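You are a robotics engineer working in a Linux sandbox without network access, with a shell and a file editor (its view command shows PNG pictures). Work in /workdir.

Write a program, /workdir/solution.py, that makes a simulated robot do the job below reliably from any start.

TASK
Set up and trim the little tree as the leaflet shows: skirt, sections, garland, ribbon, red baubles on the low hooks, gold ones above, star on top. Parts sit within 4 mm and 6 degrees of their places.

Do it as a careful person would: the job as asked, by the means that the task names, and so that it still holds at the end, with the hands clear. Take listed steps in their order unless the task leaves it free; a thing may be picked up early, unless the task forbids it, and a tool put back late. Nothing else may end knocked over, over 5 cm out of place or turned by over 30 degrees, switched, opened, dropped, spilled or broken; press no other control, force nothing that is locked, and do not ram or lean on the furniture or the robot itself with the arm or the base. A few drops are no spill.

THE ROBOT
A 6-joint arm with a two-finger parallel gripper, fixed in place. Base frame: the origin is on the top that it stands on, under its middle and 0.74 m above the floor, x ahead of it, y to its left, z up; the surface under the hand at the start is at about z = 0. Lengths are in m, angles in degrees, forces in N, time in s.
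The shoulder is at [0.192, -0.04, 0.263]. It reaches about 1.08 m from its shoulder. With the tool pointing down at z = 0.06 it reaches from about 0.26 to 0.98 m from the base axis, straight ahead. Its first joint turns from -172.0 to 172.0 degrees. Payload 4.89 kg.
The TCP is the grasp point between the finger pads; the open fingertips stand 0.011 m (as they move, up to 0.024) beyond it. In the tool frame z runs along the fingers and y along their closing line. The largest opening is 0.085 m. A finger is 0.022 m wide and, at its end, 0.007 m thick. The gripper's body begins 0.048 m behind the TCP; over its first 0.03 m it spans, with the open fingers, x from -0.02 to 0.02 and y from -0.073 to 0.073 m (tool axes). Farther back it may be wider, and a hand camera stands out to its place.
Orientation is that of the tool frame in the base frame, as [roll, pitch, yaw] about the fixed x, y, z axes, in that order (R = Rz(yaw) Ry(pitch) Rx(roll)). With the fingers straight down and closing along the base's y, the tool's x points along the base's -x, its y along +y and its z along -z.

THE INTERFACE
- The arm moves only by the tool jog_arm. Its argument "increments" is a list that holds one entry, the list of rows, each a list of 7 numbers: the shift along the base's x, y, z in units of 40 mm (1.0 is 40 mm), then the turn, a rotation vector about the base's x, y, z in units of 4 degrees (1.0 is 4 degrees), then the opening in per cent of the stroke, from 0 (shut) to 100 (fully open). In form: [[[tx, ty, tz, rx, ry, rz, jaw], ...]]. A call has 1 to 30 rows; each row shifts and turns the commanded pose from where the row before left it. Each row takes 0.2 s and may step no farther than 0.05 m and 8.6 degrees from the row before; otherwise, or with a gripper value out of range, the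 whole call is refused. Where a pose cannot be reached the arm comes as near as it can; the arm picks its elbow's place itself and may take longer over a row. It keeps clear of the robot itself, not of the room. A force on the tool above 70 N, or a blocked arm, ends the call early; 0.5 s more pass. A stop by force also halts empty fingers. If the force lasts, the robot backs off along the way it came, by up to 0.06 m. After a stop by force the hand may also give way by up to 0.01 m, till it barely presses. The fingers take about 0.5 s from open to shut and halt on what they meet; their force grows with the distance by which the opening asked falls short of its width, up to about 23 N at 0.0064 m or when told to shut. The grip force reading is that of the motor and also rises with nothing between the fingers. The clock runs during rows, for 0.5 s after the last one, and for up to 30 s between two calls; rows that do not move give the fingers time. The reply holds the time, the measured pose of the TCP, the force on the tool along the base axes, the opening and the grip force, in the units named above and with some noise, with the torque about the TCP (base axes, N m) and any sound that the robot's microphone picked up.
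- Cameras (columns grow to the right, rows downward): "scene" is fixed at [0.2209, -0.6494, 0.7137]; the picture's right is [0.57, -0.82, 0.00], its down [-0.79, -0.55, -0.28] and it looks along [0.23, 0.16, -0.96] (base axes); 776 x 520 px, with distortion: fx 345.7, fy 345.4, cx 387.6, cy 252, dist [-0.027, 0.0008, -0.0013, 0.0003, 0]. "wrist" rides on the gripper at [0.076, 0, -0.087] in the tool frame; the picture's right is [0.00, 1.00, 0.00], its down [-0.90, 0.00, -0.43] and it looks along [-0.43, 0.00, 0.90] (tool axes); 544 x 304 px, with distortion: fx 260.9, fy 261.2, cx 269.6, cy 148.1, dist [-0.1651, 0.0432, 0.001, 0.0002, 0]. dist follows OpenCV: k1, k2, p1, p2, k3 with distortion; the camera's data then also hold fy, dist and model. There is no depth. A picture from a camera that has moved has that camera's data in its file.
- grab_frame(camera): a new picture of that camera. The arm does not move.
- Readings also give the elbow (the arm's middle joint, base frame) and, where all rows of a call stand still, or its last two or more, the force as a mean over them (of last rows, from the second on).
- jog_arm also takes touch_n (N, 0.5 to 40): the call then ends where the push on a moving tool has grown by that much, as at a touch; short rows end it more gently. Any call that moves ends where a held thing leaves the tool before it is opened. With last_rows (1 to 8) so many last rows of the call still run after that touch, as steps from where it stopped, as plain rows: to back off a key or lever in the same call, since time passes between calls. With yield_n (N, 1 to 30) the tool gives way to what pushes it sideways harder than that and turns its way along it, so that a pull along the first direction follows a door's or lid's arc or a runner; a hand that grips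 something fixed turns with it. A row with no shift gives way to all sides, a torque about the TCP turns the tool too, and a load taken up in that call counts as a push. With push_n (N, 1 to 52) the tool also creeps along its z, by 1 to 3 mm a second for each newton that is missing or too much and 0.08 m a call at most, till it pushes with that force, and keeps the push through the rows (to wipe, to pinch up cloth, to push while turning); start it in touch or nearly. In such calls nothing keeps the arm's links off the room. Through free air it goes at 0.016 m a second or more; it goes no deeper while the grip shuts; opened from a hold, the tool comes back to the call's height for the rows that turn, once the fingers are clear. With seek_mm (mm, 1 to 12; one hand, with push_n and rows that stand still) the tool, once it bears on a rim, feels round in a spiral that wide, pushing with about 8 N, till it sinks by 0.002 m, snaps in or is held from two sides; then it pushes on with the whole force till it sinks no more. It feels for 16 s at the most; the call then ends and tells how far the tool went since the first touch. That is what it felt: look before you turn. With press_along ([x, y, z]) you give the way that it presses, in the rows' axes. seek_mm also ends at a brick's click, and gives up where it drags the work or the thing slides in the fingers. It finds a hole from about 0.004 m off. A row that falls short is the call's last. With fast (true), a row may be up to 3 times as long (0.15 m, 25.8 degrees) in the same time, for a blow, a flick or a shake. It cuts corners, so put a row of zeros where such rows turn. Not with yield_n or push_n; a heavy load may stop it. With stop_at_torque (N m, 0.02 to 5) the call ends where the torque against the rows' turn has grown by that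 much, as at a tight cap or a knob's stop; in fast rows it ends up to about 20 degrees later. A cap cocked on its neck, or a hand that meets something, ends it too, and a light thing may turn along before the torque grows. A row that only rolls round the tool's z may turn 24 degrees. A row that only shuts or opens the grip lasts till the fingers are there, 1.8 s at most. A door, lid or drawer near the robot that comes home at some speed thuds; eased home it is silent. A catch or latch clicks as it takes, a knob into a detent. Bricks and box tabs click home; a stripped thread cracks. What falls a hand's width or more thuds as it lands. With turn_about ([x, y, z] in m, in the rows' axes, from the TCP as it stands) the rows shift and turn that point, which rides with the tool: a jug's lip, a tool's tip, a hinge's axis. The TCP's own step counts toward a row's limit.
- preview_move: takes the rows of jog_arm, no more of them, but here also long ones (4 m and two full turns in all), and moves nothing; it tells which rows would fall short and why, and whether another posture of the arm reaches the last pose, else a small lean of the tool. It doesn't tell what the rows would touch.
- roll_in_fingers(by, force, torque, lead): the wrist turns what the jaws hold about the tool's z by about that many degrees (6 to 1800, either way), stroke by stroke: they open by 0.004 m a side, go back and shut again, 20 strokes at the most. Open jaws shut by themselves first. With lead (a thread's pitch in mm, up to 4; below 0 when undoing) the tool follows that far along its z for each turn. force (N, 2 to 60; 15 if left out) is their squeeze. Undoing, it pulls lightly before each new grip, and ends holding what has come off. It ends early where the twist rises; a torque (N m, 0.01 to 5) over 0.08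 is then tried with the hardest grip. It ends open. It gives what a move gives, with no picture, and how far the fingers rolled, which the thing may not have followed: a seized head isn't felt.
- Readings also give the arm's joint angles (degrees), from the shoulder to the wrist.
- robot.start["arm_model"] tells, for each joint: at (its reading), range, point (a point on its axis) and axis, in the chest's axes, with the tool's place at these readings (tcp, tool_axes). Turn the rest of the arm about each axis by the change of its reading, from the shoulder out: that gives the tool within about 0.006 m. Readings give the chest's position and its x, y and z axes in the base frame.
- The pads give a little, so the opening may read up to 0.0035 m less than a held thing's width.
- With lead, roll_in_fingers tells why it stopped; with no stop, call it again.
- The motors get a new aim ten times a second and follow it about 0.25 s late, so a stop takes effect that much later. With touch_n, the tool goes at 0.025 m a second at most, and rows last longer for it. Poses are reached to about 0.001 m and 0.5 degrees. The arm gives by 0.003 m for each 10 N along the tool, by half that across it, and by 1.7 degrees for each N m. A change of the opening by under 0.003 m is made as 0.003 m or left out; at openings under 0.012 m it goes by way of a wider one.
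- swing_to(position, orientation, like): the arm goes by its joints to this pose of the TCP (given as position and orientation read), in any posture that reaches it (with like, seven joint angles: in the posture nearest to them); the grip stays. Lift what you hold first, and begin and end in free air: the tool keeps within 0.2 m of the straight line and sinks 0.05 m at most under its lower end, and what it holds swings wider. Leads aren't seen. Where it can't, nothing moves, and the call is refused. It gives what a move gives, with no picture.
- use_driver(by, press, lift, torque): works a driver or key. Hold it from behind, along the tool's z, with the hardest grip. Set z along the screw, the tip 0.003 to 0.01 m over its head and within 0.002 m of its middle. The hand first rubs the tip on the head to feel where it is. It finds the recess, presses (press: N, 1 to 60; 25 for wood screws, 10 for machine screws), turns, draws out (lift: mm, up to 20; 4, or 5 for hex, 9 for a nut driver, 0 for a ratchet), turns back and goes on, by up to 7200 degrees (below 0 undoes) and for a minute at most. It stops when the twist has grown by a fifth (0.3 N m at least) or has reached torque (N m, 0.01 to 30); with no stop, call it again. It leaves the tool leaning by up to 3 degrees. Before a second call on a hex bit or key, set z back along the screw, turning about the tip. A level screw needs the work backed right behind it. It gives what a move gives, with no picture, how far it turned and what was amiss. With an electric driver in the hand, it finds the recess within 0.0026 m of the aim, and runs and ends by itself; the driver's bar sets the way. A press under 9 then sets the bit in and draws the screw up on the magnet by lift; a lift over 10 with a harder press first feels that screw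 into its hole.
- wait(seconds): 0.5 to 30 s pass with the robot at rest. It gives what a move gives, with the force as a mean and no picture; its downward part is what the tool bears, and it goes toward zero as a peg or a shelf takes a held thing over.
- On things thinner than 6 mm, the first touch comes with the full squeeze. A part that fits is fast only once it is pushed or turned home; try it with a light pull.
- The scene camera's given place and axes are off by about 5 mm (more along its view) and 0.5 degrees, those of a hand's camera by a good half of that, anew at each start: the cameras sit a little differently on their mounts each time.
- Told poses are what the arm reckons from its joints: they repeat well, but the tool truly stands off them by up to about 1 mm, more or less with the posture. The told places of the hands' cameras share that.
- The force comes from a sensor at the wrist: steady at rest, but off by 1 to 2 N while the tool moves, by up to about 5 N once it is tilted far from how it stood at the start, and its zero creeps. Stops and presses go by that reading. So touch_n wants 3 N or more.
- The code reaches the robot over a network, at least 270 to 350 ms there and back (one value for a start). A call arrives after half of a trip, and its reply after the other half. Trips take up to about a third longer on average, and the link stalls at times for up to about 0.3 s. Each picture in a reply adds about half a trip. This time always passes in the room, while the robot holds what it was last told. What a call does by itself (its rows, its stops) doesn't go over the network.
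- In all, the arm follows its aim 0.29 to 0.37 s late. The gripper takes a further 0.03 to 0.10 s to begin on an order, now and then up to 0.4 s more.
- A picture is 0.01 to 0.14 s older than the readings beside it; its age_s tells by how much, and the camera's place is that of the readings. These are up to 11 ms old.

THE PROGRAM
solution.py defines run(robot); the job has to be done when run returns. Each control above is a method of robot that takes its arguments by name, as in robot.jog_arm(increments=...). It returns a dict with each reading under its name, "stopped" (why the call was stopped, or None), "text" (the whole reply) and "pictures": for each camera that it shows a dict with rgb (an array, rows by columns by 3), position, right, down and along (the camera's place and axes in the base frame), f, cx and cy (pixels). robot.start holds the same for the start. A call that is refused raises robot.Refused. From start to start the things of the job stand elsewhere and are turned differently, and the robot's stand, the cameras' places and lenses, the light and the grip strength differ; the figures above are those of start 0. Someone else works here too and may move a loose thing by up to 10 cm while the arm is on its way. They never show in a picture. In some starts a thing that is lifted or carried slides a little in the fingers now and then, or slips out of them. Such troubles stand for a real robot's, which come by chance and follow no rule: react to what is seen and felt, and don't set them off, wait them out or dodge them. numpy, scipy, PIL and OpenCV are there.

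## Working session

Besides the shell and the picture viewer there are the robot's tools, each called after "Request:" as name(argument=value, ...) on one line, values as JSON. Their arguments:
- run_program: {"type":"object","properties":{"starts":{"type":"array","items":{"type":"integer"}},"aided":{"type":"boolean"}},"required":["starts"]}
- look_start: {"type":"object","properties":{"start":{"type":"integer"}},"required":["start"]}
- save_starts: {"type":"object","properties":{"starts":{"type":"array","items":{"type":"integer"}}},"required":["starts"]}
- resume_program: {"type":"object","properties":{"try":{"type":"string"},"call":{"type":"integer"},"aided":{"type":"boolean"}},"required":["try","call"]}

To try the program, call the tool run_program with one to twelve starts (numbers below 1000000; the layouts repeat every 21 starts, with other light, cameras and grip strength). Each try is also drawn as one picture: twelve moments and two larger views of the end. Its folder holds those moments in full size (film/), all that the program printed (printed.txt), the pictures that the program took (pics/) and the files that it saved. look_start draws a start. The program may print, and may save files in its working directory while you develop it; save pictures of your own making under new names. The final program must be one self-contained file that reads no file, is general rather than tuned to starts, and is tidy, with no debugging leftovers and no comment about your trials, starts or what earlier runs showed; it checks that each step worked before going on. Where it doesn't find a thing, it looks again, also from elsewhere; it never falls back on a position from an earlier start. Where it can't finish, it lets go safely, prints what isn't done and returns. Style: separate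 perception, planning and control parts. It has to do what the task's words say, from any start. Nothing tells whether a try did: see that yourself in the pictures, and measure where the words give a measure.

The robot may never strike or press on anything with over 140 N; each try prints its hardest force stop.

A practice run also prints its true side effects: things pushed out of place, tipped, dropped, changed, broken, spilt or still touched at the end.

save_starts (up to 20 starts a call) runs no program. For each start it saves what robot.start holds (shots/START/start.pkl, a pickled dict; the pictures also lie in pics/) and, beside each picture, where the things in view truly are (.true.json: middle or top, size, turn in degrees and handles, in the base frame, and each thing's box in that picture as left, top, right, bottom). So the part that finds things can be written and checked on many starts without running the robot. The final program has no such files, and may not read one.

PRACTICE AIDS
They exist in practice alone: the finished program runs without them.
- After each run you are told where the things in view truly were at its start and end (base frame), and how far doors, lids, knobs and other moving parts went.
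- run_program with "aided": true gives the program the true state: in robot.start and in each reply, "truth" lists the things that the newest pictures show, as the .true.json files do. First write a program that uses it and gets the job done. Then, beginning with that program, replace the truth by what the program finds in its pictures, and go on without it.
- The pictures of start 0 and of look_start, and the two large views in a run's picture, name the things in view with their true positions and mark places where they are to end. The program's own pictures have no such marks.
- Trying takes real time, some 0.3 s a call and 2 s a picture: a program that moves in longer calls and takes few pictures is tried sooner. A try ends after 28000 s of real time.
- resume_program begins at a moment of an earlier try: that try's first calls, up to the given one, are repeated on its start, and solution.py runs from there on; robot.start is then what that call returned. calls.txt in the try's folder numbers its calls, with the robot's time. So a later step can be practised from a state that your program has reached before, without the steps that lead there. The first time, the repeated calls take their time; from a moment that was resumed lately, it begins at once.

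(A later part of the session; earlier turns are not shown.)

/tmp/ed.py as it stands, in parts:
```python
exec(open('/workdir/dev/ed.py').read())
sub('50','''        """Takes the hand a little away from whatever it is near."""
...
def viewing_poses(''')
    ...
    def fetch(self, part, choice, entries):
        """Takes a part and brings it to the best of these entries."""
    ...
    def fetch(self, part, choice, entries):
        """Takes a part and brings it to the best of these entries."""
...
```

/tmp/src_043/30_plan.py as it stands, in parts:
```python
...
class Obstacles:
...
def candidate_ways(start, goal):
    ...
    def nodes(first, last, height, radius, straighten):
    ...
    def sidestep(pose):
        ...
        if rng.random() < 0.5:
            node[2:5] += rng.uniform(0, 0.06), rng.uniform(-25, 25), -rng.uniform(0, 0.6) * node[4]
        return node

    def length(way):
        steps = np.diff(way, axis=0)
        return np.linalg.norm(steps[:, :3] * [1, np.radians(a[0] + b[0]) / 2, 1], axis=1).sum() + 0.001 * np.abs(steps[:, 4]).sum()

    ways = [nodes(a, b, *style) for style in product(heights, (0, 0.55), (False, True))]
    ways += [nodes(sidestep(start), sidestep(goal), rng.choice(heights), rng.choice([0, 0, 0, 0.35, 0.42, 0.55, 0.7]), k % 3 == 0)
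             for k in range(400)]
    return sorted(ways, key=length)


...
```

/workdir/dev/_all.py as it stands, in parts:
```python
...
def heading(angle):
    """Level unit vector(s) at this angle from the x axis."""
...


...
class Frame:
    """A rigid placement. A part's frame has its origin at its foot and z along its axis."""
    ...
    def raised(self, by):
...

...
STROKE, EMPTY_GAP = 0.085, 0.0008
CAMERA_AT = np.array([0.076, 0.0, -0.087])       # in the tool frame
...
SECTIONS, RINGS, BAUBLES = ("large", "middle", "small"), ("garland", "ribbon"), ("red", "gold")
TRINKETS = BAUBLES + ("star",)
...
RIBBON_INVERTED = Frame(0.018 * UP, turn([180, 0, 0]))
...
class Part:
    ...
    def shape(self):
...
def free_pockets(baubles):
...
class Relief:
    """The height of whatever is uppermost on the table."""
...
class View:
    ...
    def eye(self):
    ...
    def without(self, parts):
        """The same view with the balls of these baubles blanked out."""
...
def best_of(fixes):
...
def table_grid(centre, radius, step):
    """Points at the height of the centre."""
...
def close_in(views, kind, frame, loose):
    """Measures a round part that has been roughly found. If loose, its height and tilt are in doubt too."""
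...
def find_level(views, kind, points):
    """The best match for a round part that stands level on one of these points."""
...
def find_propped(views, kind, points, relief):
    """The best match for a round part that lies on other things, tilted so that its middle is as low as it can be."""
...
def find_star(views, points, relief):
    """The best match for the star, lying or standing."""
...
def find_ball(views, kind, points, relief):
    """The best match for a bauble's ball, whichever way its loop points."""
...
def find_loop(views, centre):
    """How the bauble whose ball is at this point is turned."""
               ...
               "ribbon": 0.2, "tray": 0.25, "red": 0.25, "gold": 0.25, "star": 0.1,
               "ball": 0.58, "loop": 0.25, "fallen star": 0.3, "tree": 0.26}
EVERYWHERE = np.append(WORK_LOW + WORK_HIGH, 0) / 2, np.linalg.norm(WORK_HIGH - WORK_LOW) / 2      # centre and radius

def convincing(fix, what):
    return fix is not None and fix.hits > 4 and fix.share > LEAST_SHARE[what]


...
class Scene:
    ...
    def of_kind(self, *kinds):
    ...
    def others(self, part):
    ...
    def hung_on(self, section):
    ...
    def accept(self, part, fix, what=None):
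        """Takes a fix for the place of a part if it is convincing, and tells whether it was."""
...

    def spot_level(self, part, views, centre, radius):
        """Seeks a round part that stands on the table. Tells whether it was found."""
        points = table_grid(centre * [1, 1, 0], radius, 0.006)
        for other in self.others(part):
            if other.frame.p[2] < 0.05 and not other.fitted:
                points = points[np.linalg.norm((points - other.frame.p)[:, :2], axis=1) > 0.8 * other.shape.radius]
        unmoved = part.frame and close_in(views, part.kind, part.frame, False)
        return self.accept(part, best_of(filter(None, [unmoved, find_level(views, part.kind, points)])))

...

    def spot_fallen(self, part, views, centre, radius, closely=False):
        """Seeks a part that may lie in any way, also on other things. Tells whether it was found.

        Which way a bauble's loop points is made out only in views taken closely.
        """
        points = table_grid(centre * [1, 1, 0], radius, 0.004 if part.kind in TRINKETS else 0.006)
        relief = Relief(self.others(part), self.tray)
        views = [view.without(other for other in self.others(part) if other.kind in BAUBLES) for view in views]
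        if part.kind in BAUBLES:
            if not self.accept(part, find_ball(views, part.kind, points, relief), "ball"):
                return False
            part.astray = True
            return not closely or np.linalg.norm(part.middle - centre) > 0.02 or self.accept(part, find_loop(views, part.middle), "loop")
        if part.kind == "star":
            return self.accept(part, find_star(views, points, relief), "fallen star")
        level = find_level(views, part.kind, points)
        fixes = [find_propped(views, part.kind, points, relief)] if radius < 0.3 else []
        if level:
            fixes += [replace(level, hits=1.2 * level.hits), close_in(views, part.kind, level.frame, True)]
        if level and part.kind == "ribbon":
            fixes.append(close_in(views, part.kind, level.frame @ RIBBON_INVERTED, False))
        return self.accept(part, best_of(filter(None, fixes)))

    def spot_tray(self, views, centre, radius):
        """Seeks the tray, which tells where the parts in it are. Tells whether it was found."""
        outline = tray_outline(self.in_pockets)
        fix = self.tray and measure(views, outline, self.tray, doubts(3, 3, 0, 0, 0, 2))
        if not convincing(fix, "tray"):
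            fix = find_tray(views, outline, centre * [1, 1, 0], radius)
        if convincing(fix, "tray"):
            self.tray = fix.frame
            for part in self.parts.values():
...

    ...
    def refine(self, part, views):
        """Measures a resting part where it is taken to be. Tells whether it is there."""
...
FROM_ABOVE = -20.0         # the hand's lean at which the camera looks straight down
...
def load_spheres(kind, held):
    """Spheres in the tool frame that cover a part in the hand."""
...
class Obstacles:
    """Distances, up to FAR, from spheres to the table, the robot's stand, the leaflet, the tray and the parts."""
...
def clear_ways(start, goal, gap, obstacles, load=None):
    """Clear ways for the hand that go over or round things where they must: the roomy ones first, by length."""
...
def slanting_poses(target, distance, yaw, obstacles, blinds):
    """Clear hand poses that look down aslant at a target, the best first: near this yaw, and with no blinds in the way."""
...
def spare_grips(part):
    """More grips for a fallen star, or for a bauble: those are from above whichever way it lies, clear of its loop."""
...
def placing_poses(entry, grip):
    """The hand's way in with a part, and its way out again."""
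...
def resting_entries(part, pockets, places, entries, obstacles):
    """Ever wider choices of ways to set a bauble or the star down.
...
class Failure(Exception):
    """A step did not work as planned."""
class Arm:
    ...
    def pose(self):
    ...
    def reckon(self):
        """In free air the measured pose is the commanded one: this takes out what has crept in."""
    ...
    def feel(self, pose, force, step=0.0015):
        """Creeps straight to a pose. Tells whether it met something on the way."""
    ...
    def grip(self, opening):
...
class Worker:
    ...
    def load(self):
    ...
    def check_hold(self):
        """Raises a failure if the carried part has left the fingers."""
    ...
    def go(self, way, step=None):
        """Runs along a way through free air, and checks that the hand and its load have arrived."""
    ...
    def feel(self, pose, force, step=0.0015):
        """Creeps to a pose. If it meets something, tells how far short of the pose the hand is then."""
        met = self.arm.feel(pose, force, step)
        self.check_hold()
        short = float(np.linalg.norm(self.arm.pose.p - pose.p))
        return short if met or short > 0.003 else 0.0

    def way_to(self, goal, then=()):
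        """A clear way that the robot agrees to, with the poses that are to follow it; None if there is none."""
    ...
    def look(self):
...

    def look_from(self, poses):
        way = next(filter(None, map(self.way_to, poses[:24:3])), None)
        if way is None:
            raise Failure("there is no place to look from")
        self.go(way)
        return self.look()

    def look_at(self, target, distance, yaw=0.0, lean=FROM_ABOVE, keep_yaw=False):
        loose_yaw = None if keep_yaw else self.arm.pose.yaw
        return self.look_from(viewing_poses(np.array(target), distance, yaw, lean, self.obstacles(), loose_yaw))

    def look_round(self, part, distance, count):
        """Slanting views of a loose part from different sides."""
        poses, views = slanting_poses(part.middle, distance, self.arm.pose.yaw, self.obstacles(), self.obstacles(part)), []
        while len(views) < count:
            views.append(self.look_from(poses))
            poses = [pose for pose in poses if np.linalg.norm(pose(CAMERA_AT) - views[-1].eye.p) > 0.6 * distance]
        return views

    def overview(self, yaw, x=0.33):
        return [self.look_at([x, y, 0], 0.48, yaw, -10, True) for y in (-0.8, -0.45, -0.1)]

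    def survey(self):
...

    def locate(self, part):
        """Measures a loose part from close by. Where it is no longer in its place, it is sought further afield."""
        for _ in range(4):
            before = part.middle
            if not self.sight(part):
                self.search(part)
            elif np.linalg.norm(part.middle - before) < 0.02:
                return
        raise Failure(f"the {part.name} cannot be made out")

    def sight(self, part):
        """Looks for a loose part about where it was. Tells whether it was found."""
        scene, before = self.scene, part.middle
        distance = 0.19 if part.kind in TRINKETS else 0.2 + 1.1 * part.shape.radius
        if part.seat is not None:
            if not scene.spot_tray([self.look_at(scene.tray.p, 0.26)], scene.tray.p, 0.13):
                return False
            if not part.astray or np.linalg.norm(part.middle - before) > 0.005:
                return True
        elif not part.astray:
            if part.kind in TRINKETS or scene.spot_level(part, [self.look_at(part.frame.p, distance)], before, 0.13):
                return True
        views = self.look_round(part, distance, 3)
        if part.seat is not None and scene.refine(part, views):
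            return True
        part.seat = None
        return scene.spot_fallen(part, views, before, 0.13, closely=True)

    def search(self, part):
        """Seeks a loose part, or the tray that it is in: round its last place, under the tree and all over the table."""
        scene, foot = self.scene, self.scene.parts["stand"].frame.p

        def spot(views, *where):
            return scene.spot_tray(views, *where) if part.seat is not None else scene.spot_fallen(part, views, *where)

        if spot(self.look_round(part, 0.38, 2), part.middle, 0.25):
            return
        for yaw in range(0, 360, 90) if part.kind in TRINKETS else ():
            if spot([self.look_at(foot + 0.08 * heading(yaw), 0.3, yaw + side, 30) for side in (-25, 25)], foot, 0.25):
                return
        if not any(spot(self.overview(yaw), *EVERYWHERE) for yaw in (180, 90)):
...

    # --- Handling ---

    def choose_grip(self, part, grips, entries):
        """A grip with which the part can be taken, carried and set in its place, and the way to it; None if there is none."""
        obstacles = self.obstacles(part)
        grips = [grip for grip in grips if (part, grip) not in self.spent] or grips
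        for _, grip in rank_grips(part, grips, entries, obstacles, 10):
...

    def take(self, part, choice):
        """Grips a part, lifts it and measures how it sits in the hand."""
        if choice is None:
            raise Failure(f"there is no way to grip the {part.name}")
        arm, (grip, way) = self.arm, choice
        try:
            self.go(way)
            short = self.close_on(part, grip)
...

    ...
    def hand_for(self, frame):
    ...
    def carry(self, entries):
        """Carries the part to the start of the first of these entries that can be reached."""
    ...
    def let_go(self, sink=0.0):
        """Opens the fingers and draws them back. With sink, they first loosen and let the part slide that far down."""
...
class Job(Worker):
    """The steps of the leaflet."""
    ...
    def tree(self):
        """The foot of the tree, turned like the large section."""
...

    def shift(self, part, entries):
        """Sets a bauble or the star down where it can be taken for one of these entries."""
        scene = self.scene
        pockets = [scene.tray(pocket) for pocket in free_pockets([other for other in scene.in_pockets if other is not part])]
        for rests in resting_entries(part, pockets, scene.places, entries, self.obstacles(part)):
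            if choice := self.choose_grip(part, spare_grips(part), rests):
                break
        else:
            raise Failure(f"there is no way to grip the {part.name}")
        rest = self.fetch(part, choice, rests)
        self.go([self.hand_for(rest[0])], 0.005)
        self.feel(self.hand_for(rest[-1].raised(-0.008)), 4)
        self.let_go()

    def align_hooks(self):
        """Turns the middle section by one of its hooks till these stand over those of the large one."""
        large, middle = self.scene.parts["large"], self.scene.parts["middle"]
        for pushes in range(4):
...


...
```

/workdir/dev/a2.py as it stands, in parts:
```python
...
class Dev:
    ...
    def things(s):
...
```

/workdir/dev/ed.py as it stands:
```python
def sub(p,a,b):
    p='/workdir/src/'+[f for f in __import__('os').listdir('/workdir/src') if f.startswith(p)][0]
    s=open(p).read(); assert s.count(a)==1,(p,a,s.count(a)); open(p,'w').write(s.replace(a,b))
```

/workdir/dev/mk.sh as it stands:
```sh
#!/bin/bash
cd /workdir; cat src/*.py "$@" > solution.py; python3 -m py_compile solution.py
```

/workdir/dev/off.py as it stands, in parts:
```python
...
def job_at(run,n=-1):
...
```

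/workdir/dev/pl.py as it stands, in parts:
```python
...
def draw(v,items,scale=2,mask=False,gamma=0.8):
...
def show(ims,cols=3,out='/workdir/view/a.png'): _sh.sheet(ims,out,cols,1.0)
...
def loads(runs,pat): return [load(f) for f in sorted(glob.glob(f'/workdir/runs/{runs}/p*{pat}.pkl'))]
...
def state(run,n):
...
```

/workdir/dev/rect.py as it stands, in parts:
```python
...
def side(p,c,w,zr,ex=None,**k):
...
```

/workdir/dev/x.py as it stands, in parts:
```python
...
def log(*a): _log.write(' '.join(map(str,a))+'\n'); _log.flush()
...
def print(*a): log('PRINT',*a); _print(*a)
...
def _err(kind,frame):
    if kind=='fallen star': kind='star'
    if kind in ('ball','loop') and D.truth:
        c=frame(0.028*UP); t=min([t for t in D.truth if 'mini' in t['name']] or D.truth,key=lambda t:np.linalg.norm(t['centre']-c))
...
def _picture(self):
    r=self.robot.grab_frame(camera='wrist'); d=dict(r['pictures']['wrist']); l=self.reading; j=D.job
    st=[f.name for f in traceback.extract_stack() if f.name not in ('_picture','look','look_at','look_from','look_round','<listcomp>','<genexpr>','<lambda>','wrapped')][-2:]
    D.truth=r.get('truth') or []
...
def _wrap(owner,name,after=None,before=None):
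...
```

```bash
cd /workdir; cat > /tmp/e1.py <<'E'
exec(open('/workdir/dev/ed.py').read())
def between(p,a,b):
    import os
    s=open('/workdir/src/'+[f for f in os.listdir('/workdir/src') if f.startswith(p)][0]).read()
    return s[s.index(a):s.index(b)]
sub('28','fix.hits > 4 and','fix.hits > LEAST_HITS.get(what, 4) and')
sub('28','''"ball": 0.58, "loop": 0.25, "fallen star": 0.3, "tree": 0.26}
''','''"tree": 0.26, "loop": 0.25, "fallen ball": 0.58, "fallen star": 0.33, "distant ball": 0.48, "distant star": 0.2}
LEAST_HITS = {"loop": 9, "fallen ball": 30, "distant ball": 14}
''')
sub('28',between('28','    def spot_fallen(','    def spot_tray('),'''    def masked(self, part, views):
        """These views with the baubles other than this part blanked out."""
        return [view.without(other for other in self.others(part) if other.kind in BAUBLES) for view in views]

    def find_fallen(self, part, views, centre, radius, ruled_out=()):
        """The best match for a part that may lie in any way, also on other things. Of a bauble only the ball is sought."""
        points = table_grid(centre * [1, 1, 0], radius, 0.004 if part.kind in TRINKETS else 0.006)
        for place in ruled_out:
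            points = points[np.linalg.norm((points - place)[:, :2], axis=1) > 0.025]
        relief = Relief(self.others(part), self.tray)
        if part.kind in TRINKETS:
            points[:, 2] = Relief([other for other in self.others(part) if other.frame.p[2] < 0.003], self.tray)(points)
            return find_star(views, points, relief) if part.kind == "star" else find_ball(views, part.kind, points, relief)
        level = find_level(views, part.kind, points)
        fixes = [find_propped(views, part.kind, points, relief)] if radius < 0.3 else []
        if level:
            fixes += [replace(level, hits=1.2 * level.hits), close_in(views, part.kind, level.frame, True)]
        if level and part.kind == "ribbon":
            fixes.append(close_in(views, part.kind, level.frame @ RIBBON_INVERTED, False))
        return best_of(filter(None, fixes))

    def spot_fallen(self, part, views):
        """Seeks a part that may lie in any way, in close views. If it lies off their middle, it stays astray."""
        before, views = part.middle, self.masked(part, views)
        what = {"red": "fallen ball", "gold": "fallen ball", "star": "fallen star"}.get(part.kind)
        if not self.accept(part, self.find_fallen(part, views, before, 0.13), what):
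            return False
        aside = np.linalg.norm(part.middle - before) > 0.02
        part.astray = aside or part.kind in BAUBLES
        return aside or not part.astray or self.accept(part, find_loop(views, part.middle), "loop")

    def glimpse(self, part, views, centre, radius, ruled_out):
        """Seeks a lost part, or the tray that it is in, from afar. Tells whether something like it was seen."""
        if part.seat is not None:
            return self.spot_tray(views, centre, radius)
        what = {"red": "distant ball", "gold": "distant ball", "star": "distant star"}.get(part.kind)
        seen = self.accept(part, self.find_fallen(part, self.masked(part, views), centre, radius, ruled_out), what)
        part.astray = True
        return seen

''')
sub('50',between('50','    def look_from(','    def overview('),'''    def look_from(self, poses):
        """A view from the first of these poses that can be reached; None if there is none."""
        if way := next(filter(None, map(self.way_to, poses[:24:3])), None):
            self.go(way)
            return self.look()
        return None

    def look_at(self, target, distance, yaw=0.0, lean=FROM_ABOVE, keep_yaw=False):
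        loose_yaw = None if keep_yaw else self.arm.pose.yaw
        view = self.look_from(viewing_poses(np.array(target), distance, yaw, lean, self.obstacles(), loose_yaw))
        if view is None:
            raise Failure("there is no place to look from")
        return view

    def look_round(self, part, distance):
        """Slanting views of a loose part, each from another side."""
        poses = slanting_poses(part.middle, distance, self.arm.pose.yaw, self.obstacles(), self.obstacles(part))
        while view := self.look_from(poses):
            yield view
            poses = [pose for pose in poses if np.linalg.norm(pose(CAMERA_AT) - view.eye.p) > 0.6 * distance]

''')
sub('50',between('50','    def locate(','    # --- Handling'),'''    def locate(self, part):
        """Measures a loose part from close by. Where it is no longer in its place, it is sought further afield."""
        if self.close_up(part):
            return
        last, ruled_out = part.frame, []
        for views, centre, radius in self.searches(part):
            for _ in range(2):
                if not self.scene.glimpse(part, views, centre, radius, ruled_out):
                    break
                ruled_out.append(part.middle)
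                if self.close_up(part):
                    return
                part.frame = last
        raise Failure(f"the {part.name} is not to be found")

    def searches(self, part):
        """Views in which to seek a lost part, with the centre and radius of what they show."""
        foot = self.scene.parts["stand"].frame.p
        yield list(islice(self.look_round(part, 0.38), 2)), part.middle, 0.25
        yield self.overview(180), *EVERYWHERE
        for yaw in range(0, 360, 90) if part.kind in TRINKETS else ():
            yield [self.look_at(foot + 0.08 * heading(yaw), 0.3, yaw + side, 30) for side in (-25, 25)], foot, 0.25
        yield self.overview(90, 0.2), *EVERYWHERE
        yield self.overview(-90, 0.45), *EVERYWHERE

    def close_up(self, part):
        """Looks at a loose part till it is seen where it was expected. Tells whether it was."""
        for _ in range(3):
            before = part.middle
            if not self.sight(part):
                return False
            if np.linalg.norm(part.middle - before) < 0.02:
                return True
        return False

    def sight(self, part):
        """Looks for a loose part about where it was. Tells whether it was found."""
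        scene, before = self.scene, part.middle
        distance = 0.19 if part.kind in TRINKETS else 0.2 + 1.1 * part.shape.radius
        if part.seat is not None:
            if not scene.spot_tray([self.look_at(scene.tray.p, 0.26)], scene.tray.p, 0.13):
                return False
            if not part.astray or np.linalg.norm(part.middle - before) > 0.005:
                return True
        elif not part.astray:
            if part.kind in TRINKETS or scene.spot_level(part, [self.look_at(part.frame.p, distance)], before, 0.13):
                return True
        views, sides = [], self.look_round(part, distance)
        for more in (3, 2):
            views += islice(sides, more)
            if len(views) < 2:
                return False
            if part.seat is not None and scene.refine(part, views):
                return True
            part.seat = None
            if scene.spot_fallen(part, views):
                return True
        return False

''')
sub('50','''        met = self.arm.feel(pose, force, step)
        self.check_hold()
''','''        met = self.arm.feel(pose, force, step)
        if not met and np.linalg.norm(self.arm.pose.p - pose.p) > 0.003:
            self.arm.rest()
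        self.check_hold()
''')
sub('50','''    def choose_grip(self, part, grips, entries):
        """A grip with which the part can be taken, carried and set in its place, and the way to it; None if there is none."""
        obstacles = self.obstacles(part)
''','''    def choose_grip(self, part, grips, entries, brushed=()):
        """A grip with which the part can be taken, carried and set in its place, and the way to it; None if there is none."""
        obstacles = self.obstacles(part, *brushed)
''')
sub('50','''        if choice is None:
            raise Failure(f"there is no way to grip the {part.name}")
        arm, (grip, way) = self.arm, choice
''','''        if choice is None:
            part.astray = True
            raise Failure(f"there is no way to grip the {part.name}")
        arm, (grip, way) = self.arm, choice
''')
sub('55',between('55','    def shift(','    def align_hooks('),'''    def shift(self, part, entries):
        """Sets a bauble or the star down where it can be taken for one of these entries.

        If there is no other way to get it, it may brush past the baubles that hang over it.
        """
        scene = self.scene
        pockets = [scene.tray(pocket) for pocket in free_pockets([other for other in scene.in_pockets if other is not part])]
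        hanging = [other for other in scene.hung_on(scene.parts["large"]) if other is not part]
        for brushed, rests in product(([], hanging), resting_entries(part, pockets, scene.places, entries, self.obstacles(part))):
            if choice := self.choose_grip(part, spare_grips(part), rests, brushed):
                break
        rest = self.fetch(part, choice, rests)
        self.go([self.hand_for(rest[0])], 0.005)
        self.feel(self.hand_for(rest[-1].raised(-0.008)), 4)
        self.let_go()

''')
E
python3 /tmp/e1.py; python3 - <<'E'
s=open('/workdir/dev/x.py').read()
s=s.replace("if kind=='fallen star': kind='star'","if kind in ('fallen star','distant star'): kind='star'").replace("if kind in ('ball','loop') and","if kind in ('fallen ball','distant ball','loop') and")
s=s.replace("'look_round','<listcomp>'","'look_round','close_up','<listcomp>'")
open('/workdir/dev/x.py','w').write(s)
E
cat > /tmp/t9.py <<'E'
exec(open('/workdir/dev/off.py').read())
import collections
cases=[]
for run in sorted(glob.glob('runs/040*')):
    run=run.split('/')[-1]; fs=sorted(glob.glob(f'runs/{run}/p*.pkl'))
    for a,b in zip(fs,fs[1:]):
        if a.endswith('take_gauge.pkl') and b.endswith('bring_gauge.pkl'):
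            n=int(a.split('/')[-1][1:4]); j=job_at(run,n); g=state(run,n+1)
            part=[p for p in j.scene.parts.values() if p.name==j.d['carried']][0]
            cases.append((run,n,part.kind,j.arm.pose,g[2],j.d['gap'],[(p.kind,p.frame) for p in j.scene.parts.values() if p is not part],j.scene.tray,j.scene.leaflet,g[3]))
def plain(x):
    if isinstance(x,Frame): return ('F',x.p,x.R)
    if isinstance(x,(list,tuple)): return [plain(y) for y in x]
    return x
pickle.dump(plain(cases),open('/tmp/carry.pkl','wb')); print(len(cases))
E
python3 /tmp/t9.py
cat > /tmp/t10.py <<'E'
exec(open('/workdir/dev/off.py').read())
import collections
def un(x):
    if isinstance(x,tuple) and x[0]=='F': return Frame(x[1],x[2])
    if isinstance(x,list): return [un(y) for y in x]
    return x
R=collections.defaultdict(list); t=time.time()
for run,n,kind,a,b,gap,parts,tray,leaf,held in un(pickle.load(open('/tmp/carry.pkl','rb'))):
    if kind not in BAUBLES and len(sys.argv)<2: continue
    ob=Obstacles([Part('',k,f) for k,f in parts],tray,leaf)
    w=next(clear_ways(a,b,gap,ob,load_spheres(kind,held)),None)
    if w is None: print('none',run,n); continue
    z=np.array([(p@held).p[2] for p in w]); R[kind].append((z.max(),z.mean(),len(w),z[-1]))
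for k,v in R.items():
    v=np.array(v); print(k,len(v),'max z',np.percentile(v[:,0],[10,50,75,90,100]).round(2),'mean z %.3f'%np.average(v[:,1],weights=v[:,2]),'len %.0f'%v[:,2].mean(),'end %.2f'%v[:,3].mean())
print(time.time()-t)
E
python3 /tmp/t10.py all
```

```text
159
skirt 10 max z [0.13 0.14 0.14 0.14 0.14] mean z 0.106 len 29 end 0.11
large 11 max z [0.14 0.14 0.14 0.14 0.14] mean z 0.113 len 45 end 0.11
garland 10 max z [0.2  0.23 0.24 0.25 0.26] mean z 0.164 len 46 end 0.18
middle 10 max z [0.21 0.21 0.23 0.24 0.25] mean z 0.161 len 43 end 0.18
ribbon 10 max z [0.29 0.3  0.31 0.33 0.45] mean z 0.221 len 70 end 0.25
small 10 max z [0.31 0.31 0.31 0.31 0.31] mean z 0.178 len 61 end 0.25
red 45 max z [0.04 0.13 0.25 0.37 0.49] mean z 0.187 len 62 end 0.04
gold 43 max z [0.11 0.17 0.21 0.29 0.33] mean z 0.166 len 59 end 0.11
star 10 max z [0.33 0.33 0.33 0.35 0.36] mean z 0.224 len 47 end 0.33
90.43964147567749
```

```bash
cd /workdir; cat > /tmp/e2.py <<'E'
exec(open('/workdir/dev/ed.py').read())
sub('30','''    ways += [nodes(sidestep(start), sidestep(goal), rng.choice(heights), rng.choice([0, 0, 0, 0.35, 0.42, 0.55, 0.7]), k % 3 == 0)
             for k in range(400)]
''','''    ways += [nodes(sidestep(start), sidestep(goal), rng.choice(heights), rng.choice([0, rng.uniform(0.28, 0.8)]), k % 3 == 0)
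             for k in range(400)]
''')
sub('30','''product(heights, (0, 0.55), (False, True))]''','''product(heights, (0, 0.3, 0.4, 0.55, 0.65, 0.75), (False, True))]''')
sub('30',''' + 0.001 * np.abs(steps[:, 4]).sum()
''',''' + 0.001 * np.abs(steps[:, 4]).sum() + 2 * way[:, 2].max()
''')
E
cp src/30_plan.py /tmp/30_before.py; python3 /tmp/e2.py; python3 /tmp/t10.py
```

```text
red 45 max z [0.04 0.11 0.25 0.33 0.41] mean z 0.175 len 60 end 0.04
gold 43 max z [0.11 0.13 0.25 0.33 0.41] mean z 0.176 len 62 end 0.11
83.71047616004944
```

```bash
cd /workdir; cp /tmp/30_before.py src/30_plan.py; cat > /tmp/d.py <<'E'
SPAN=(0.1,0.9)
def DROPS(rng): return [k for k in ('skirt','large','garland','middle','ribbon','small') if rng.random()<0.6]
Job.ORDER=Job.ORDER[:7]
E
dev/mk.sh dev/x.py /tmp/d.py dev/drop.py
```

```text
(no output)
```

Request:
run_program(starts=[104,105], aided=true)

```text
start 104: the program ran to its end; ended at 2497 s after 1189 calls; force stops 0; side effects: mini top on the floor; picture: runs/044_start104/film.png
truly, at the start (base frame, m): little tree stand middle [0.297, -0.515, 0.047], turned 98.0 degrees; mini red bauble middle [0.191, -0.35, 0.034], turned 75.0 degrees; mini red bauble middle [0.202, -0.306, 0.034], turned 75.0 degrees; large tree section middle [0.374, -0.911, 0.047], turned 95.0 degrees; mini red bauble middle [0.214, -0.261, 0.034], turned 75.0 degrees; mini red bauble middle [0.226, -0.217, 0.034], turned 75.0 degrees; small tree section middle [0.469, -0.061, 0.05], turned 91.0 degrees; mini gold bauble middle [0.146, -0.339, 0.034], turned 75.0 degrees; mini gold bauble middle [0.158, -0.294, 0.034], turned 75.0 degrees; wired bead garland middle [0.204, -0.664, 0.005], turned 88.0 degrees; mini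 gold bauble middle [0.17, -0.25, 0.034], turned 75.0 degrees; mini gold bauble middle [0.181, -0.205, 0.034], turned 75.0 degrees; middle tree section middle [0.425, -0.272, 0.044], turned 89.0 degrees; wired ribbon hoop middle [0.253, 0.001, 0.009], turned 81.0 degrees; star topper middle [0.216, -0.162, 0.049], turned 75.0 degrees; little tree skirt middle [0.435, -0.675, 0.022], turned 90.0 degrees
truly, at the end (base frame, m): mini red bauble middle [0.191, -0.35, 0.034], turned 75.0 degrees; mini red bauble middle [0.202, -0.306, 0.034], turned 75.0 degrees; large tree section middle [0.297, -0.515, 0.117], turned 90.0 degrees; mini red bauble middle [0.214, -0.261, 0.034], turned 75.0 degrees; mini red bauble middle [0.226, -0.217, 0.034], turned 75.0 degrees; small tree section middle [1.414, 0.09, -0.709], turned 169.0 degrees; mini gold bauble middle [0.146, -0.339, 0.034], turned 75.0 degrees; mini gold bauble middle [0.158, -0.294, 0.034], turned 75.0 degrees; wired bead garland middle [0.297, -0.513, 0.11], turned -100.0 degrees; mini gold bauble middle [0.17, -0.25, 0.034], turned 75.0 degrees; mini gold bauble middle [0.181, -0.205, 0.034], turned 75.0 degrees; middle tree section middle [0.297, -0.515, 0.188], turned 92.0 degrees; wired ribbon hoop middle [0.302, -0.511, 0.184], turned 78.0 degrees; star topper middle [0.216, -0.162, 0.049], turned 75.0 degrees; little tree skirt middle [0.298, -0.513, 0.023], turned 96.0 degrees; bauble holder middle [0.192, -0.255, 0.014], turned 75.0 degrees
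Trouble: the skirt slipped out of the fingers.
Trouble: the large section slipped out of the fingers.
Trouble: the middle section slipped out of the fingers.
Trouble: the ribbon slipped out of the fingers.
Trouble: the small section slipped out of the fingers.
Trouble: the small section is not to be found.
Trouble: the small section is not to be found.
Trouble: the small section is not to be found.
Trouble: the small section is not to be found.
Trouble: there is no way to grip the small section.
Trouble: the small section is not to be found.
Giving up: the same step keeps failing.
Not in place: small section, red bauble 1, red bauble 2, red bauble 3, red bauble 4, gold bauble 1, gold bauble 2, gold bauble 3, gold bauble 4, star.

start 105: the program ran to its end; ended at 2394 s after 1159 calls; force stops 1, the hardest at 70 N; side effects: none; picture: runs/044_start105/film.png
truly, at the start (base frame, m): little tree stand middle [0.369, -0.496, 0.047], turned 82.0 degrees; large tree section middle [0.298, -0.888, 0.047], turned 93.0 degrees; small tree section middle [0.47, -0.042, 0.05], turned 102.0 degrees; wired bead garland middle [0.204, -0.636, 0.005], turned 84.0 degrees; middle tree section middle [0.419, -0.277, 0.044], turned 91.0 degrees; wired ribbon hoop middle [0.302, -0.06, 0.009], turned 53.0 degrees; little tree skirt middle [0.388, -0.665, 0.022], turned 84.0 degrees
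truly, at the end (base frame, m): mini red bauble middle [0.243, -0.43, 0.034], turned 110.0 degrees; mini red bauble middle [0.228, -0.386, 0.034], turned 110.0 degrees; large tree section middle [0.149, -0.808, 0.117], turned 172.0 degrees; mini red bauble middle [0.212, -0.343, 0.034], turned 109.0 degrees; mini red bauble middle [0.197, -0.3, 0.034], turned 109.0 degrees; small tree section middle [0.104, -0.648, 0.031], turned -75.0 degrees; mini gold bauble middle [0.2, -0.445, 0.034], turned 110.0 degrees; mini gold bauble middle [0.184, -0.402, 0.034], turned 109.0 degrees; wired bead garland middle [0.144, -0.769, 0.111], turned 174.0 degrees; mini gold bauble middle [0.169, -0.358, 0.034], turned 110.0 degrees; mini gold bauble middle [0.154, -0.315, 0.034], turned 109.0 degrees; middle tree section middle [0.383, -0.783, 0.037], turned -54.0 degrees; wired ribbon hoop middle [0.431, -0.801, 0.009], turned 37.0 degrees; star topper middle [0.159, -0.26, 0.049], turned 110.0 degrees; little tree skirt middle [0.149, -0.808, 0.023], turned 129.0 degrees
Trouble: the skirt slipped out of the fingers.
Trouble: the garland slipped out of the fingers.
Trouble: the middle section slipped out of the fingers.
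Trouble: the ribbon slipped out of the fingers.
Trouble: the small section slipped out of the fingers.
Trouble: the small section is not to be found.
Trouble: the small section is not to be found.
Trouble: the small section is not to be found.
Trouble: the small section is not to be found.
Trouble: the hand was held up on its way.
Trouble: the hand was held up on its way.
Giving up: the same step keeps failing.
Not in place: small section, red bauble 1, red bauble 2, red bauble 3, red bauble 4, gold bauble 1, gold bauble 2, gold bauble 3, gold bauble 4, star.
```

```bash
cd /workdir; grep -nE "NOTE|PRINT" runs/044_start104/log.txt | sed -e 's/  */ /g' | cut -c1-130 | head -22; grep -nE "NOTE|PRINT|MOVED" runs/044_start105/log.txt | sed -e 's/  */ /g' | cut -c1-130 | head -50
```

```text
40:NOTE drops ['skirt', 'large', 'middle', 'ribbon', 'small']
41:NOTE drop skirt 0.47 [ 0.4072 -0.6265 0.1065] tree [ 0.298 -0.5138]
43:NOTE slip at [ 0.4045 -0.6344 0.1602] from [ 0.4361 -0.6743 -0. ]
44:PRINT Trouble: the skirt slipped out of the fingers.
78:NOTE drop large section 0.44 [ 0.3394 -0.7702 0.1258] tree [ 0.298 -0.5138]
80:NOTE slip at [ 0.3377 -0.7642 0.2096] from [ 0.3739 -0.9105 -0. ]
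81:PRINT Trouble: the large section slipped out of the fingers.
136:NOTE drop middle section 0.23 [ 0.4261 -0.2697 0.123 ] tree [ 0.298 -0.5138]
138:NOTE slip at [ 0.4256 -0.2709 0.1998] from [ 0.4257 -0.2709 -0. ]
139:PRINT Trouble: the middle section slipped out of the fingers.
173:NOTE drop ribbon 0.22 [ 0.3221 -0.0509 0.1586] tree [ 0.298 -0.5138]
175:NOTE slip at [ 0.3125 -0.0843 0.1942] from [ 0.2543 0.0023 -0. ]
176:PRINT Trouble: the ribbon slipped out of the fingers.
216:NOTE drop small section 0.82 [ 0.3364 -0.4785 0.2834] tree [ 0.298 -0.5138]
218:NOTE slip at [ 0.3364 -0.478 0.3834] from [ 0.4702 -0.0611 0. ]
219:PRINT Trouble: the small section slipped out of the fingers.
306:PRINT Trouble: the small section is not to be found.
371:PRINT Trouble: the small section is not to be found.
451:PRINT Trouble: the small section is not to be found.
535:PRINT Trouble: the small section is not to be found.
567:PRINT Trouble: there is no way to grip the small section.
623:PRINT Trouble: the small section is not to be found.
40:NOTE drops ['skirt', 'garland', 'middle', 'ribbon', 'small']
41:NOTE drop skirt 0.12 [ 0.388 -0.657 0.0503] tree [ 0.3702 -0.4958]
43:NOTE slip at [ 0.3852 -0.6505 0.1055] from [ 0.3893 -0.6649 -0. ]
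44:PRINT Trouble: the skirt slipped out of the fingers.
94:NOTE drop garland 0.59 [ 0.2964 -0.6026 0.1588] tree [ 0.3702 -0.4958]
96:NOTE slip at [ 0.302 -0.6663 0.185 ] from [ 0.2056 -0.6356 -0. ]
97:PRINT Trouble: the garland slipped out of the fingers.
137:NOTE drop middle section 0.30 [ 0.4105 -0.2713 0.1058] tree [ 0.3702 -0.4958]
139:NOTE slip at [ 0.4095 -0.2716 0.1823] from [ 0.4203 -0.2772 0. ]
140:PRINT Trouble: the middle section slipped out of the fingers.
174:NOTE drop ribbon 0.65 [ 0.3913 -0.3238 0.2447] tree [ 0.3702 -0.4958]
176:NOTE slip at [ 0.4061 -0.3569 0.2786] from [ 0.302 -0.0601 0. ]
177:PRINT Trouble: the ribbon slipped out of the fingers.
202:NOTE push ribbon 2.2
220:NOTE drop small section 0.80 [ 0.404 -0.458 0.2824] tree [ 0.3702 -0.4958]
222:NOTE slip at [ 0.4025 -0.4564 0.3828] from [ 0.4716 -0.0418 -0. ]
223:PRINT Trouble: the small section slipped out of the fingers.
226: !! MOVED p073_small_build_check_tree middle tree section [ 5. 5. 0. -1.] 6
227: !! MOVED p073_small_build_check_tree wired ribbon hoop [23. 26. -1. -4.] 23
238: !! MOVED p080_small_locate_sight large tree section [ 1. -1. 0. -18.] 3
239: !! MOVED p080_small_locate_sight wired bead garland [ 0. 0. 0. -18.] 2
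240: !! MOVED p080_small_locate_sight middle tree section [ 1. -4. 0. -25.] 5
241: !! MOVED p080_small_locate_sight wired ribbon hoop [ 10. -14. 0. -24.] 23
312:PRINT Trouble: the small section is not to be found.
409:PRINT Trouble: the small section is not to be found.
485:PRINT Trouble: the small section is not to be found.
496: !! MOVED p255_small_locate_sight little tree stand [-206. -294. 0. -235.] 0
497: !! MOVED p255_small_locate_sight large tree section [-209. -292. 0. -284.] 2
498: !! MOVED p255_small_locate_sight wired bead garland [-208. -291. 0. 77.] 3
499: !! MOVED p255_small_locate_sight middle tree section [-214. -290. 0. 80.] 4
500: !! MOVED p255_small_locate_sight wired ribbon hoop [-254. -283. 0. 77.] 18
501: !! MOVED p255_small_locate_sight little tree skirt [-206. -290. 0. 33.] 0
502: !! MOVED p255_small_locate_sight tree leaflet [-39. -16. 0. 0.] 0
504: !! MOVED p256_small_locate_sight wired bead garland [ 2. -4. 0. -2.] 0
505: !! MOVED p256_small_locate_sight middle tree section [ 2. -5. 0. -6.] 0
506: !! MOVED p256_small_locate_sight wired ribbon hoop [ 4. -5. 2. -6.] 13
509: !! MOVED p257_small_locate_searches star topper [-2. 4. 0. 0.] 0
533: !! MOVED p273_small_locate_sight little tree stand [-3. -2. 4. 0.] 4
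534: !! MOVED p273_small_locate_sight large tree section [-10. -6. 3. 0.] 7
535: !! MOVED p273_small_locate_sight wired bead garland [-9. -5. 3. 0.] 7
536: !! MOVED p273_small_locate_sight middle tree section [-19. -11. 3. -1.] 10
537: !! MOVED p273_small_locate_sight wired ribbon hoop [-18. -10. 3. -1.] 17
538: !! MOVED p273_small_locate_sight little tree skirt [-2. -1. 4. 0.] 3
540: !! MOVED p274_small_locate_sight little tree stand [ 3. 2. -4. -1.] 0
541: !! MOVED p274_small_locate_sight large tree section [10. 6. -3. -1.] 0
542: !! MOVED p274_small_locate_sight wired bead garland [ 9. 5. -3. -1.] 0
543: !! MOVED p274_small_locate_sight middle tree section [19. 11. -3. -1.] 0
544: !! MOVED p274_small_locate_sight wired ribbon hoop [20. 11. -3. -1.] 13
545: !! MOVED p274_small_locate_sight little tree skirt [ 2. 1. -4. 0.] 0
553: !! MOVED p278_small_locate_sight little tree stand [-3. -2. 4. 0.] 4
```

View /workdir/runs/044_start105/film.png

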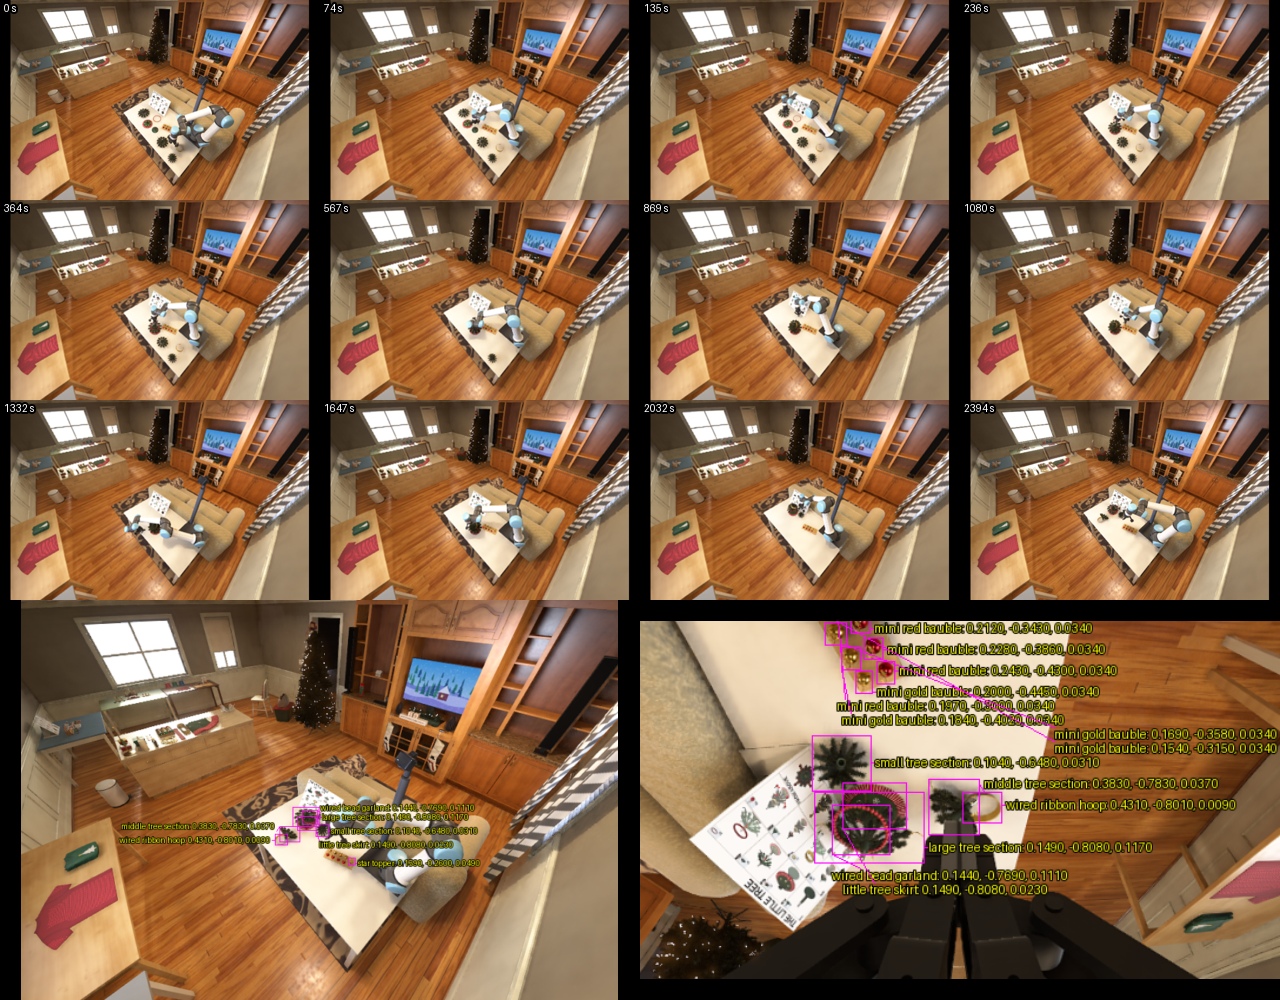

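```bash
cd /workdir; sed -n '224,240p;484,497p' runs/044_start105/log.txt | sed -e 's/  */ /g' | cut -c1-170; grep -n "jog" runs/044_start105/log.txt | tail -5 | cut -c1-220
```

```text
 jog {'touch_n': 10} t 657.4 [0.4023, -0.4562, 0.4225] left [ 0.2 -0.2 0.3] F [0.2, -0.5, 0.1] gap 0.0 None
 # p073_small_build_check_tree t 667.2 hand [ 0.518 -0.496 0.209] [ 0. 25. -0.]
 !! MOVED p073_small_build_check_tree middle tree section [ 5. 5. 0. -1.] 6
 !! MOVED p073_small_build_check_tree wired ribbon hoop [23. 26. -1. -4.] 23
 # p074_small_build_check_tree t 676.2 hand [ 0.224 -0.496 0.21 ] [-180. 25. 0.]
 fix tree OK 0.35/240 [ 0.3698 -0.4974 -0.0002] yaw 3.2 tilt 0.0 
== small t 676.2 cpu 94
 # p075_small_locate_sight t 682.9 hand [ 0.403 -0.344 0.136] [90. 40. -0.]
 # p076_small_locate_sight t 686.6 hand [ 0.484 -0.377 0.137] [45. 40. -0.]
 # p077_small_locate_sight t 691.4 hand [ 0.52 -0.524 0.115] [-30. 50. 0.]
 fix small OK 0.17/273 [ 0.3941 -0.4991 -0. ] yaw -0.1 tilt 0.0 err -41 -81 -150 y-9 tilt 0/57 
 # p078_small_locate_sight t 697.1 hand [ 0.523 -0.532 0.115] [-15. 50. -0.]
 # p079_small_locate_sight t 700.7 hand [ 0.548 -0.408 0.134] [31. 50. 0.]
 # p080_small_locate_sight t 711.4 hand [ 0.422 -0.386 0.135] [-104. -50. -0.]
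 !! MOVED p080_small_locate_sight large tree section [ 1. -1. 0. -18.] 3
 !! MOVED p080_small_locate_sight wired bead garland [ 0. 0. 0. -18.] 2
 !! MOVED p080_small_locate_sight middle tree section [ 1. -4. 0. -25.] 5
 fix small OK 0.18/146 [ 0.3212 -0.4263 0. ] yaw 25.6 tilt 0.0 err -140 29 -150 y14 tilt 0/56 
PRINT Trouble: the small section is not to be found.
 jog {'touch_n': 10} t 1829.4 [0.3657, -0.4249, 0.3912] left [-0.1 -0.1 -0.1] F [-0.6, -0.3, -0.2] gap 0.0 None
 # p250_small_build_check_tree t 1835.2 hand [ 0.516 -0.496 0.21 ] [ 0. 25. 0.]
 # p251_small_build_check_tree t 1844.1 hand [ 0.224 -0.495 0.21 ] [180. 25. 0.]
 fix tree OK 0.46/240 [ 0.3695 -0.4974 -0.0002] yaw 3.2 tilt 0.0 
== small t 1844.1 cpu 286
 # p252_small_locate_sight t 1849.6 hand [ 0.332 -0.645 0.137] [-120. 40. -0.]
 # p253_small_locate_sight t 1863.1 hand [ 0.488 -0.604 0.137] [-30. 40. -0.]
 # p254_small_locate_sight t 1868.1 hand [ 0.516 -0.511 0.115] [15. 50. 0.]
 fix small !!NO 0.16/273 [ 0.3797 -0.5155 -0. ] yaw -1.9 tilt 0.0 err -81 -61 -151 y-14 tilt 0/56 
 # p255_small_locate_sight t 1879.9 hand [ 0.216 -0.592 0.132] [-165. 50. 1.]
 !! MOVED p255_small_locate_sight little tree stand [-206. -294. 0. -235.] 0
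 !! MOVED p255_small_locate_sight large tree section [-209. -292. 0. -284.] 2
486:     jog {'touch_n': 10} t 1829.4 [0.3657, -0.4249, 0.3912] left [-0.1 -0.1 -0.1] F [-0.6, -0.3, -0.2] gap 0.0 None
579:     jog {'touch_n': 10} t 2112.0 [0.4497, -0.1197, 0.4145] left [ 0.1 -0.2  0.3] F [0.4, -0.3, 0.3] gap 0.0 None
632:     jog {} t 2254.7 [0.1798, -0.7959, 0.1737] left [-55.5 -24.8 -10.4] F [-0.3, 4.2, 4.0] gap 0.0 stopped in row 17: the force on the tool passed its limit at 70 N (the
634:     jog {'touch_n': 10} t 2259.0 [0.1808, -0.7971, 0.2121] left [-0.8  1.1  1.6] F [0.6, -0.6, -0.6] gap 0.0 None
672:     jog {'touch_n': 10} t 2386.7 [0.1295, -0.7526, 0.1714] left [-1.1  2.4  2.8] F [-0.6, -0.3, 1.2] gap 0.0 None
```

```bash
cd /workdir; cat > /tmp/t11.py <<'E'
import glob,re,collections,numpy as np
S=collections.defaultdict(list)
for lg in sorted(glob.glob('runs/03[2-9]*/log.txt')+glob.glob('runs/04*/log.txt')):
    last=''; run=0
    for l in open(lg):
        m=re.match(r'\s+# p\d+_(\w+)',l)
        if m: run=run+1 if last==m[1] and prev else 1; last=m[1]; prev=True; continue
        prev=False
        m=re.match(r'\s+fix (\w+) (OK|!!NO) ([\d.]+)/(\d+) .*err (-?\d+) (-?\d+) (-?\d+) y\S+ tilt (\d+)/(\d+)',l)
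        if m and ('sight' in last or 'search' in last) and m[1] in ('skirt','large','middle','small','garland','ribbon'):
            e=np.linalg.norm([int(m[k]) for k in (5,6,7)]); S[m[1],'multi' if run>1 else 'one','true' if e<9 else 'false'].append((float(m[3]),int(m[9])))
for k in sorted(S):
    v=np.array(S[k]); print(k,len(v),np.percentile(v[:,0],[0,10,50,90,100]).round(2),sorted(set(v[:,1].astype(int).tolist())))
E
python3 /tmp/t11.py
```

```text
('garland', 'multi', 'true') 6 [0.65 0.67 0.92 0.95 0.95] [0, 50]
('garland', 'one', 'true') 55 [0.7  0.72 0.76 0.79 0.81] [0]
('large', 'multi', 'true') 5 [0.82 0.85 0.93 0.95 0.95] [0]
('large', 'one', 'true') 55 [0.56 0.67 0.8  0.89 0.92] [0]
('middle', 'multi', 'true') 5 [0.61 0.61 0.68 0.8  0.84] [0]
('middle', 'one', 'true') 53 [0.54 0.61 0.77 0.86 0.89] [0]
('ribbon', 'multi', 'true') 5 [0.62 0.63 0.64 0.73 0.76] [0]
('ribbon', 'one', 'true') 53 [0.25 0.28 0.36 0.42 0.48] [0]
('skirt', 'multi', 'true') 3 [0.89 0.89 0.91 0.94 0.95] [0]
('skirt', 'one', 'true') 53 [0.69 0.72 0.77 0.82 0.83] [0]
('small', 'multi', 'false') 200 [0.01 0.12 0.17 0.29 0.51] [56, 57, 120]
('small', 'one', 'false') 6 [0.13 0.13 0.13 0.21 0.25] [120]
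('small', 'one', 'true') 52 [0.29 0.3  0.36 0.4  0.42] [0]
```

```bash
cd /workdir; cat > dev/drop.py <<'E'
# ---- dev: injected drops (while moving, from a low height) ----
class DR: todo=None; rng=None
class Stop(Exception): pass
def _bring_drop(s,entries):
    if DR.rng is None:
        DR.rng=np.random.default_rng(int(abs(s.scene.parts['stand'].frame.p[0]*1e7))); DR.todo=DROPS(DR.rng); log('NOTE drops',DR.todo)
    k=s.carried.kind
    if k not in DR.todo or not entries or (k in BAUBLES and DR.rng.random()<0.4 and sum(p.fitted for p in s.scene.of_kind(k))<3): return
    way=s.way_to(placing_poses(entries[0],s.grip)[0])
    if not way: return
    way=way[1::2]; P=np.array([(p@s.grip.held).p for p in way]); rel=Relief(s.scene.others(s.carried),s.scene.tray)
    ok=np.flatnonzero((P[:,2]-rel(P)<0.16)&(np.arange(len(P))<len(P)-3)&(np.arange(len(P))>0))
    if DR.rng.random()<0.75: ok=ok[ok<10]
    if not len(ok): return
    DR.todo.remove(k); i=int(DR.rng.choice(ok)); a=s.arm
    if i>20: s.go(way[:i-10]); way=way[i-10:]; P=P[i-10:]; i=10
    rows=a.rows(way[:i+3])
    for r in rows[i:]: r[6]=100*(a.gap+0.015)/STROKE
    log('NOTE drop',s.carried.name,i,P[i],'tree',s.tree.p[:2])
    a.reading=a.robot.jog_arm(increments=[rows]); a.rest(); a.reckon(); a.grip(0); s.check_hold()
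_wrap(Worker,'carry',before=_bring_drop)
_print2=print
def print(*a):
    _print2(*a)
    if 'slipped' not in a[0] and 'Trouble' in a[0]:
        DR.bad=getattr(DR,'bad',0)+1
        if DR.bad>=BAD: raise Stop()
_run2=run
def run(robot):
    with suppress(Stop): _run2(robot)
E
cat > /tmp/e3.py <<'E'
exec(open('/workdir/dev/ed.py').read())
sub('28','''        points = table_grid(centre * [1, 1, 0], radius, 0.006)
        for other in self.others(part):
            if other.frame.p[2] < 0.05 and not other.fitted:
                points = points[np.linalg.norm((points - other.frame.p)[:, :2], axis=1) > 0.8 * other.shape.radius]
        unmoved = part.frame and close_in(views, part.kind, part.frame, False)
''','''        points = self.vacant(part, table_grid(centre * [1, 1, 0], radius, 0.006))
        unmoved = part.frame and close_in(views, part.kind, part.frame, False)
''')
sub('28','''    def spot_level(self''','''    def vacant(self, part, points):
        """Those points of the table on which no other thing keeps a part from standing."""
        for other in self.others(part):
            if other.frame.p[2] < 0.05 and other.kind != "stand":
                points = points[np.linalg.norm((points - other.frame.p)[:, :2], axis=1) > 0.8 * other.shape.radius + 0.5 * part.shape.radius]
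        return points

    def spot_level(self''')
sub('28','''        level = find_level(views, part.kind, points)
''','''        level = find_level(views, part.kind, self.vacant(part, points))
''')
E
python3 /tmp/e3.py; cat > /tmp/d.py <<'E'
BAD=1
def DROPS(rng): return ['skirt','large','garland','middle','ribbon','ribbon','ribbon','small','small','small']
Job.ORDER=Job.ORDER[:7]
E
dev/mk.sh dev/x.py /tmp/d.py dev/drop.py; cat > /tmp/v.py <<'E'
exec(open('/workdir/dev/pl.py').read())
V=loads('044_start105','_small_locate_sight')
V=[v for v in V if any('small' in t['name'] and t['tilt']>100 for t in v.truth)]
print([v.name[:4] for v in V]); show([draw(v,[],1) for v in V[:9]],3)
E
python3 /tmp/v.py
```

```text
['p255', 'p256', 'p259', 'p260', 'p261', 'p262', 'p263', 'p264', 'p265', 'p266', 'p267', 'p268', 'p272', 'p273', 'p274', 'p275', 'p276', 'p277', 'p278', 'p279', 'p280', 'p281', 'p290', 'p291', 'p292', 'p293', 'p294', 'p295', 'p296', 'p297', 'p303', 'p304', 'p305', 'p306', 'p307', 'p308', 'p311', 'p312', 'p313', 'p314', 'p315', 'p318', 'p319', 'p320', 'p321', 'p322', 'p323', 'p324', 'p325']
```

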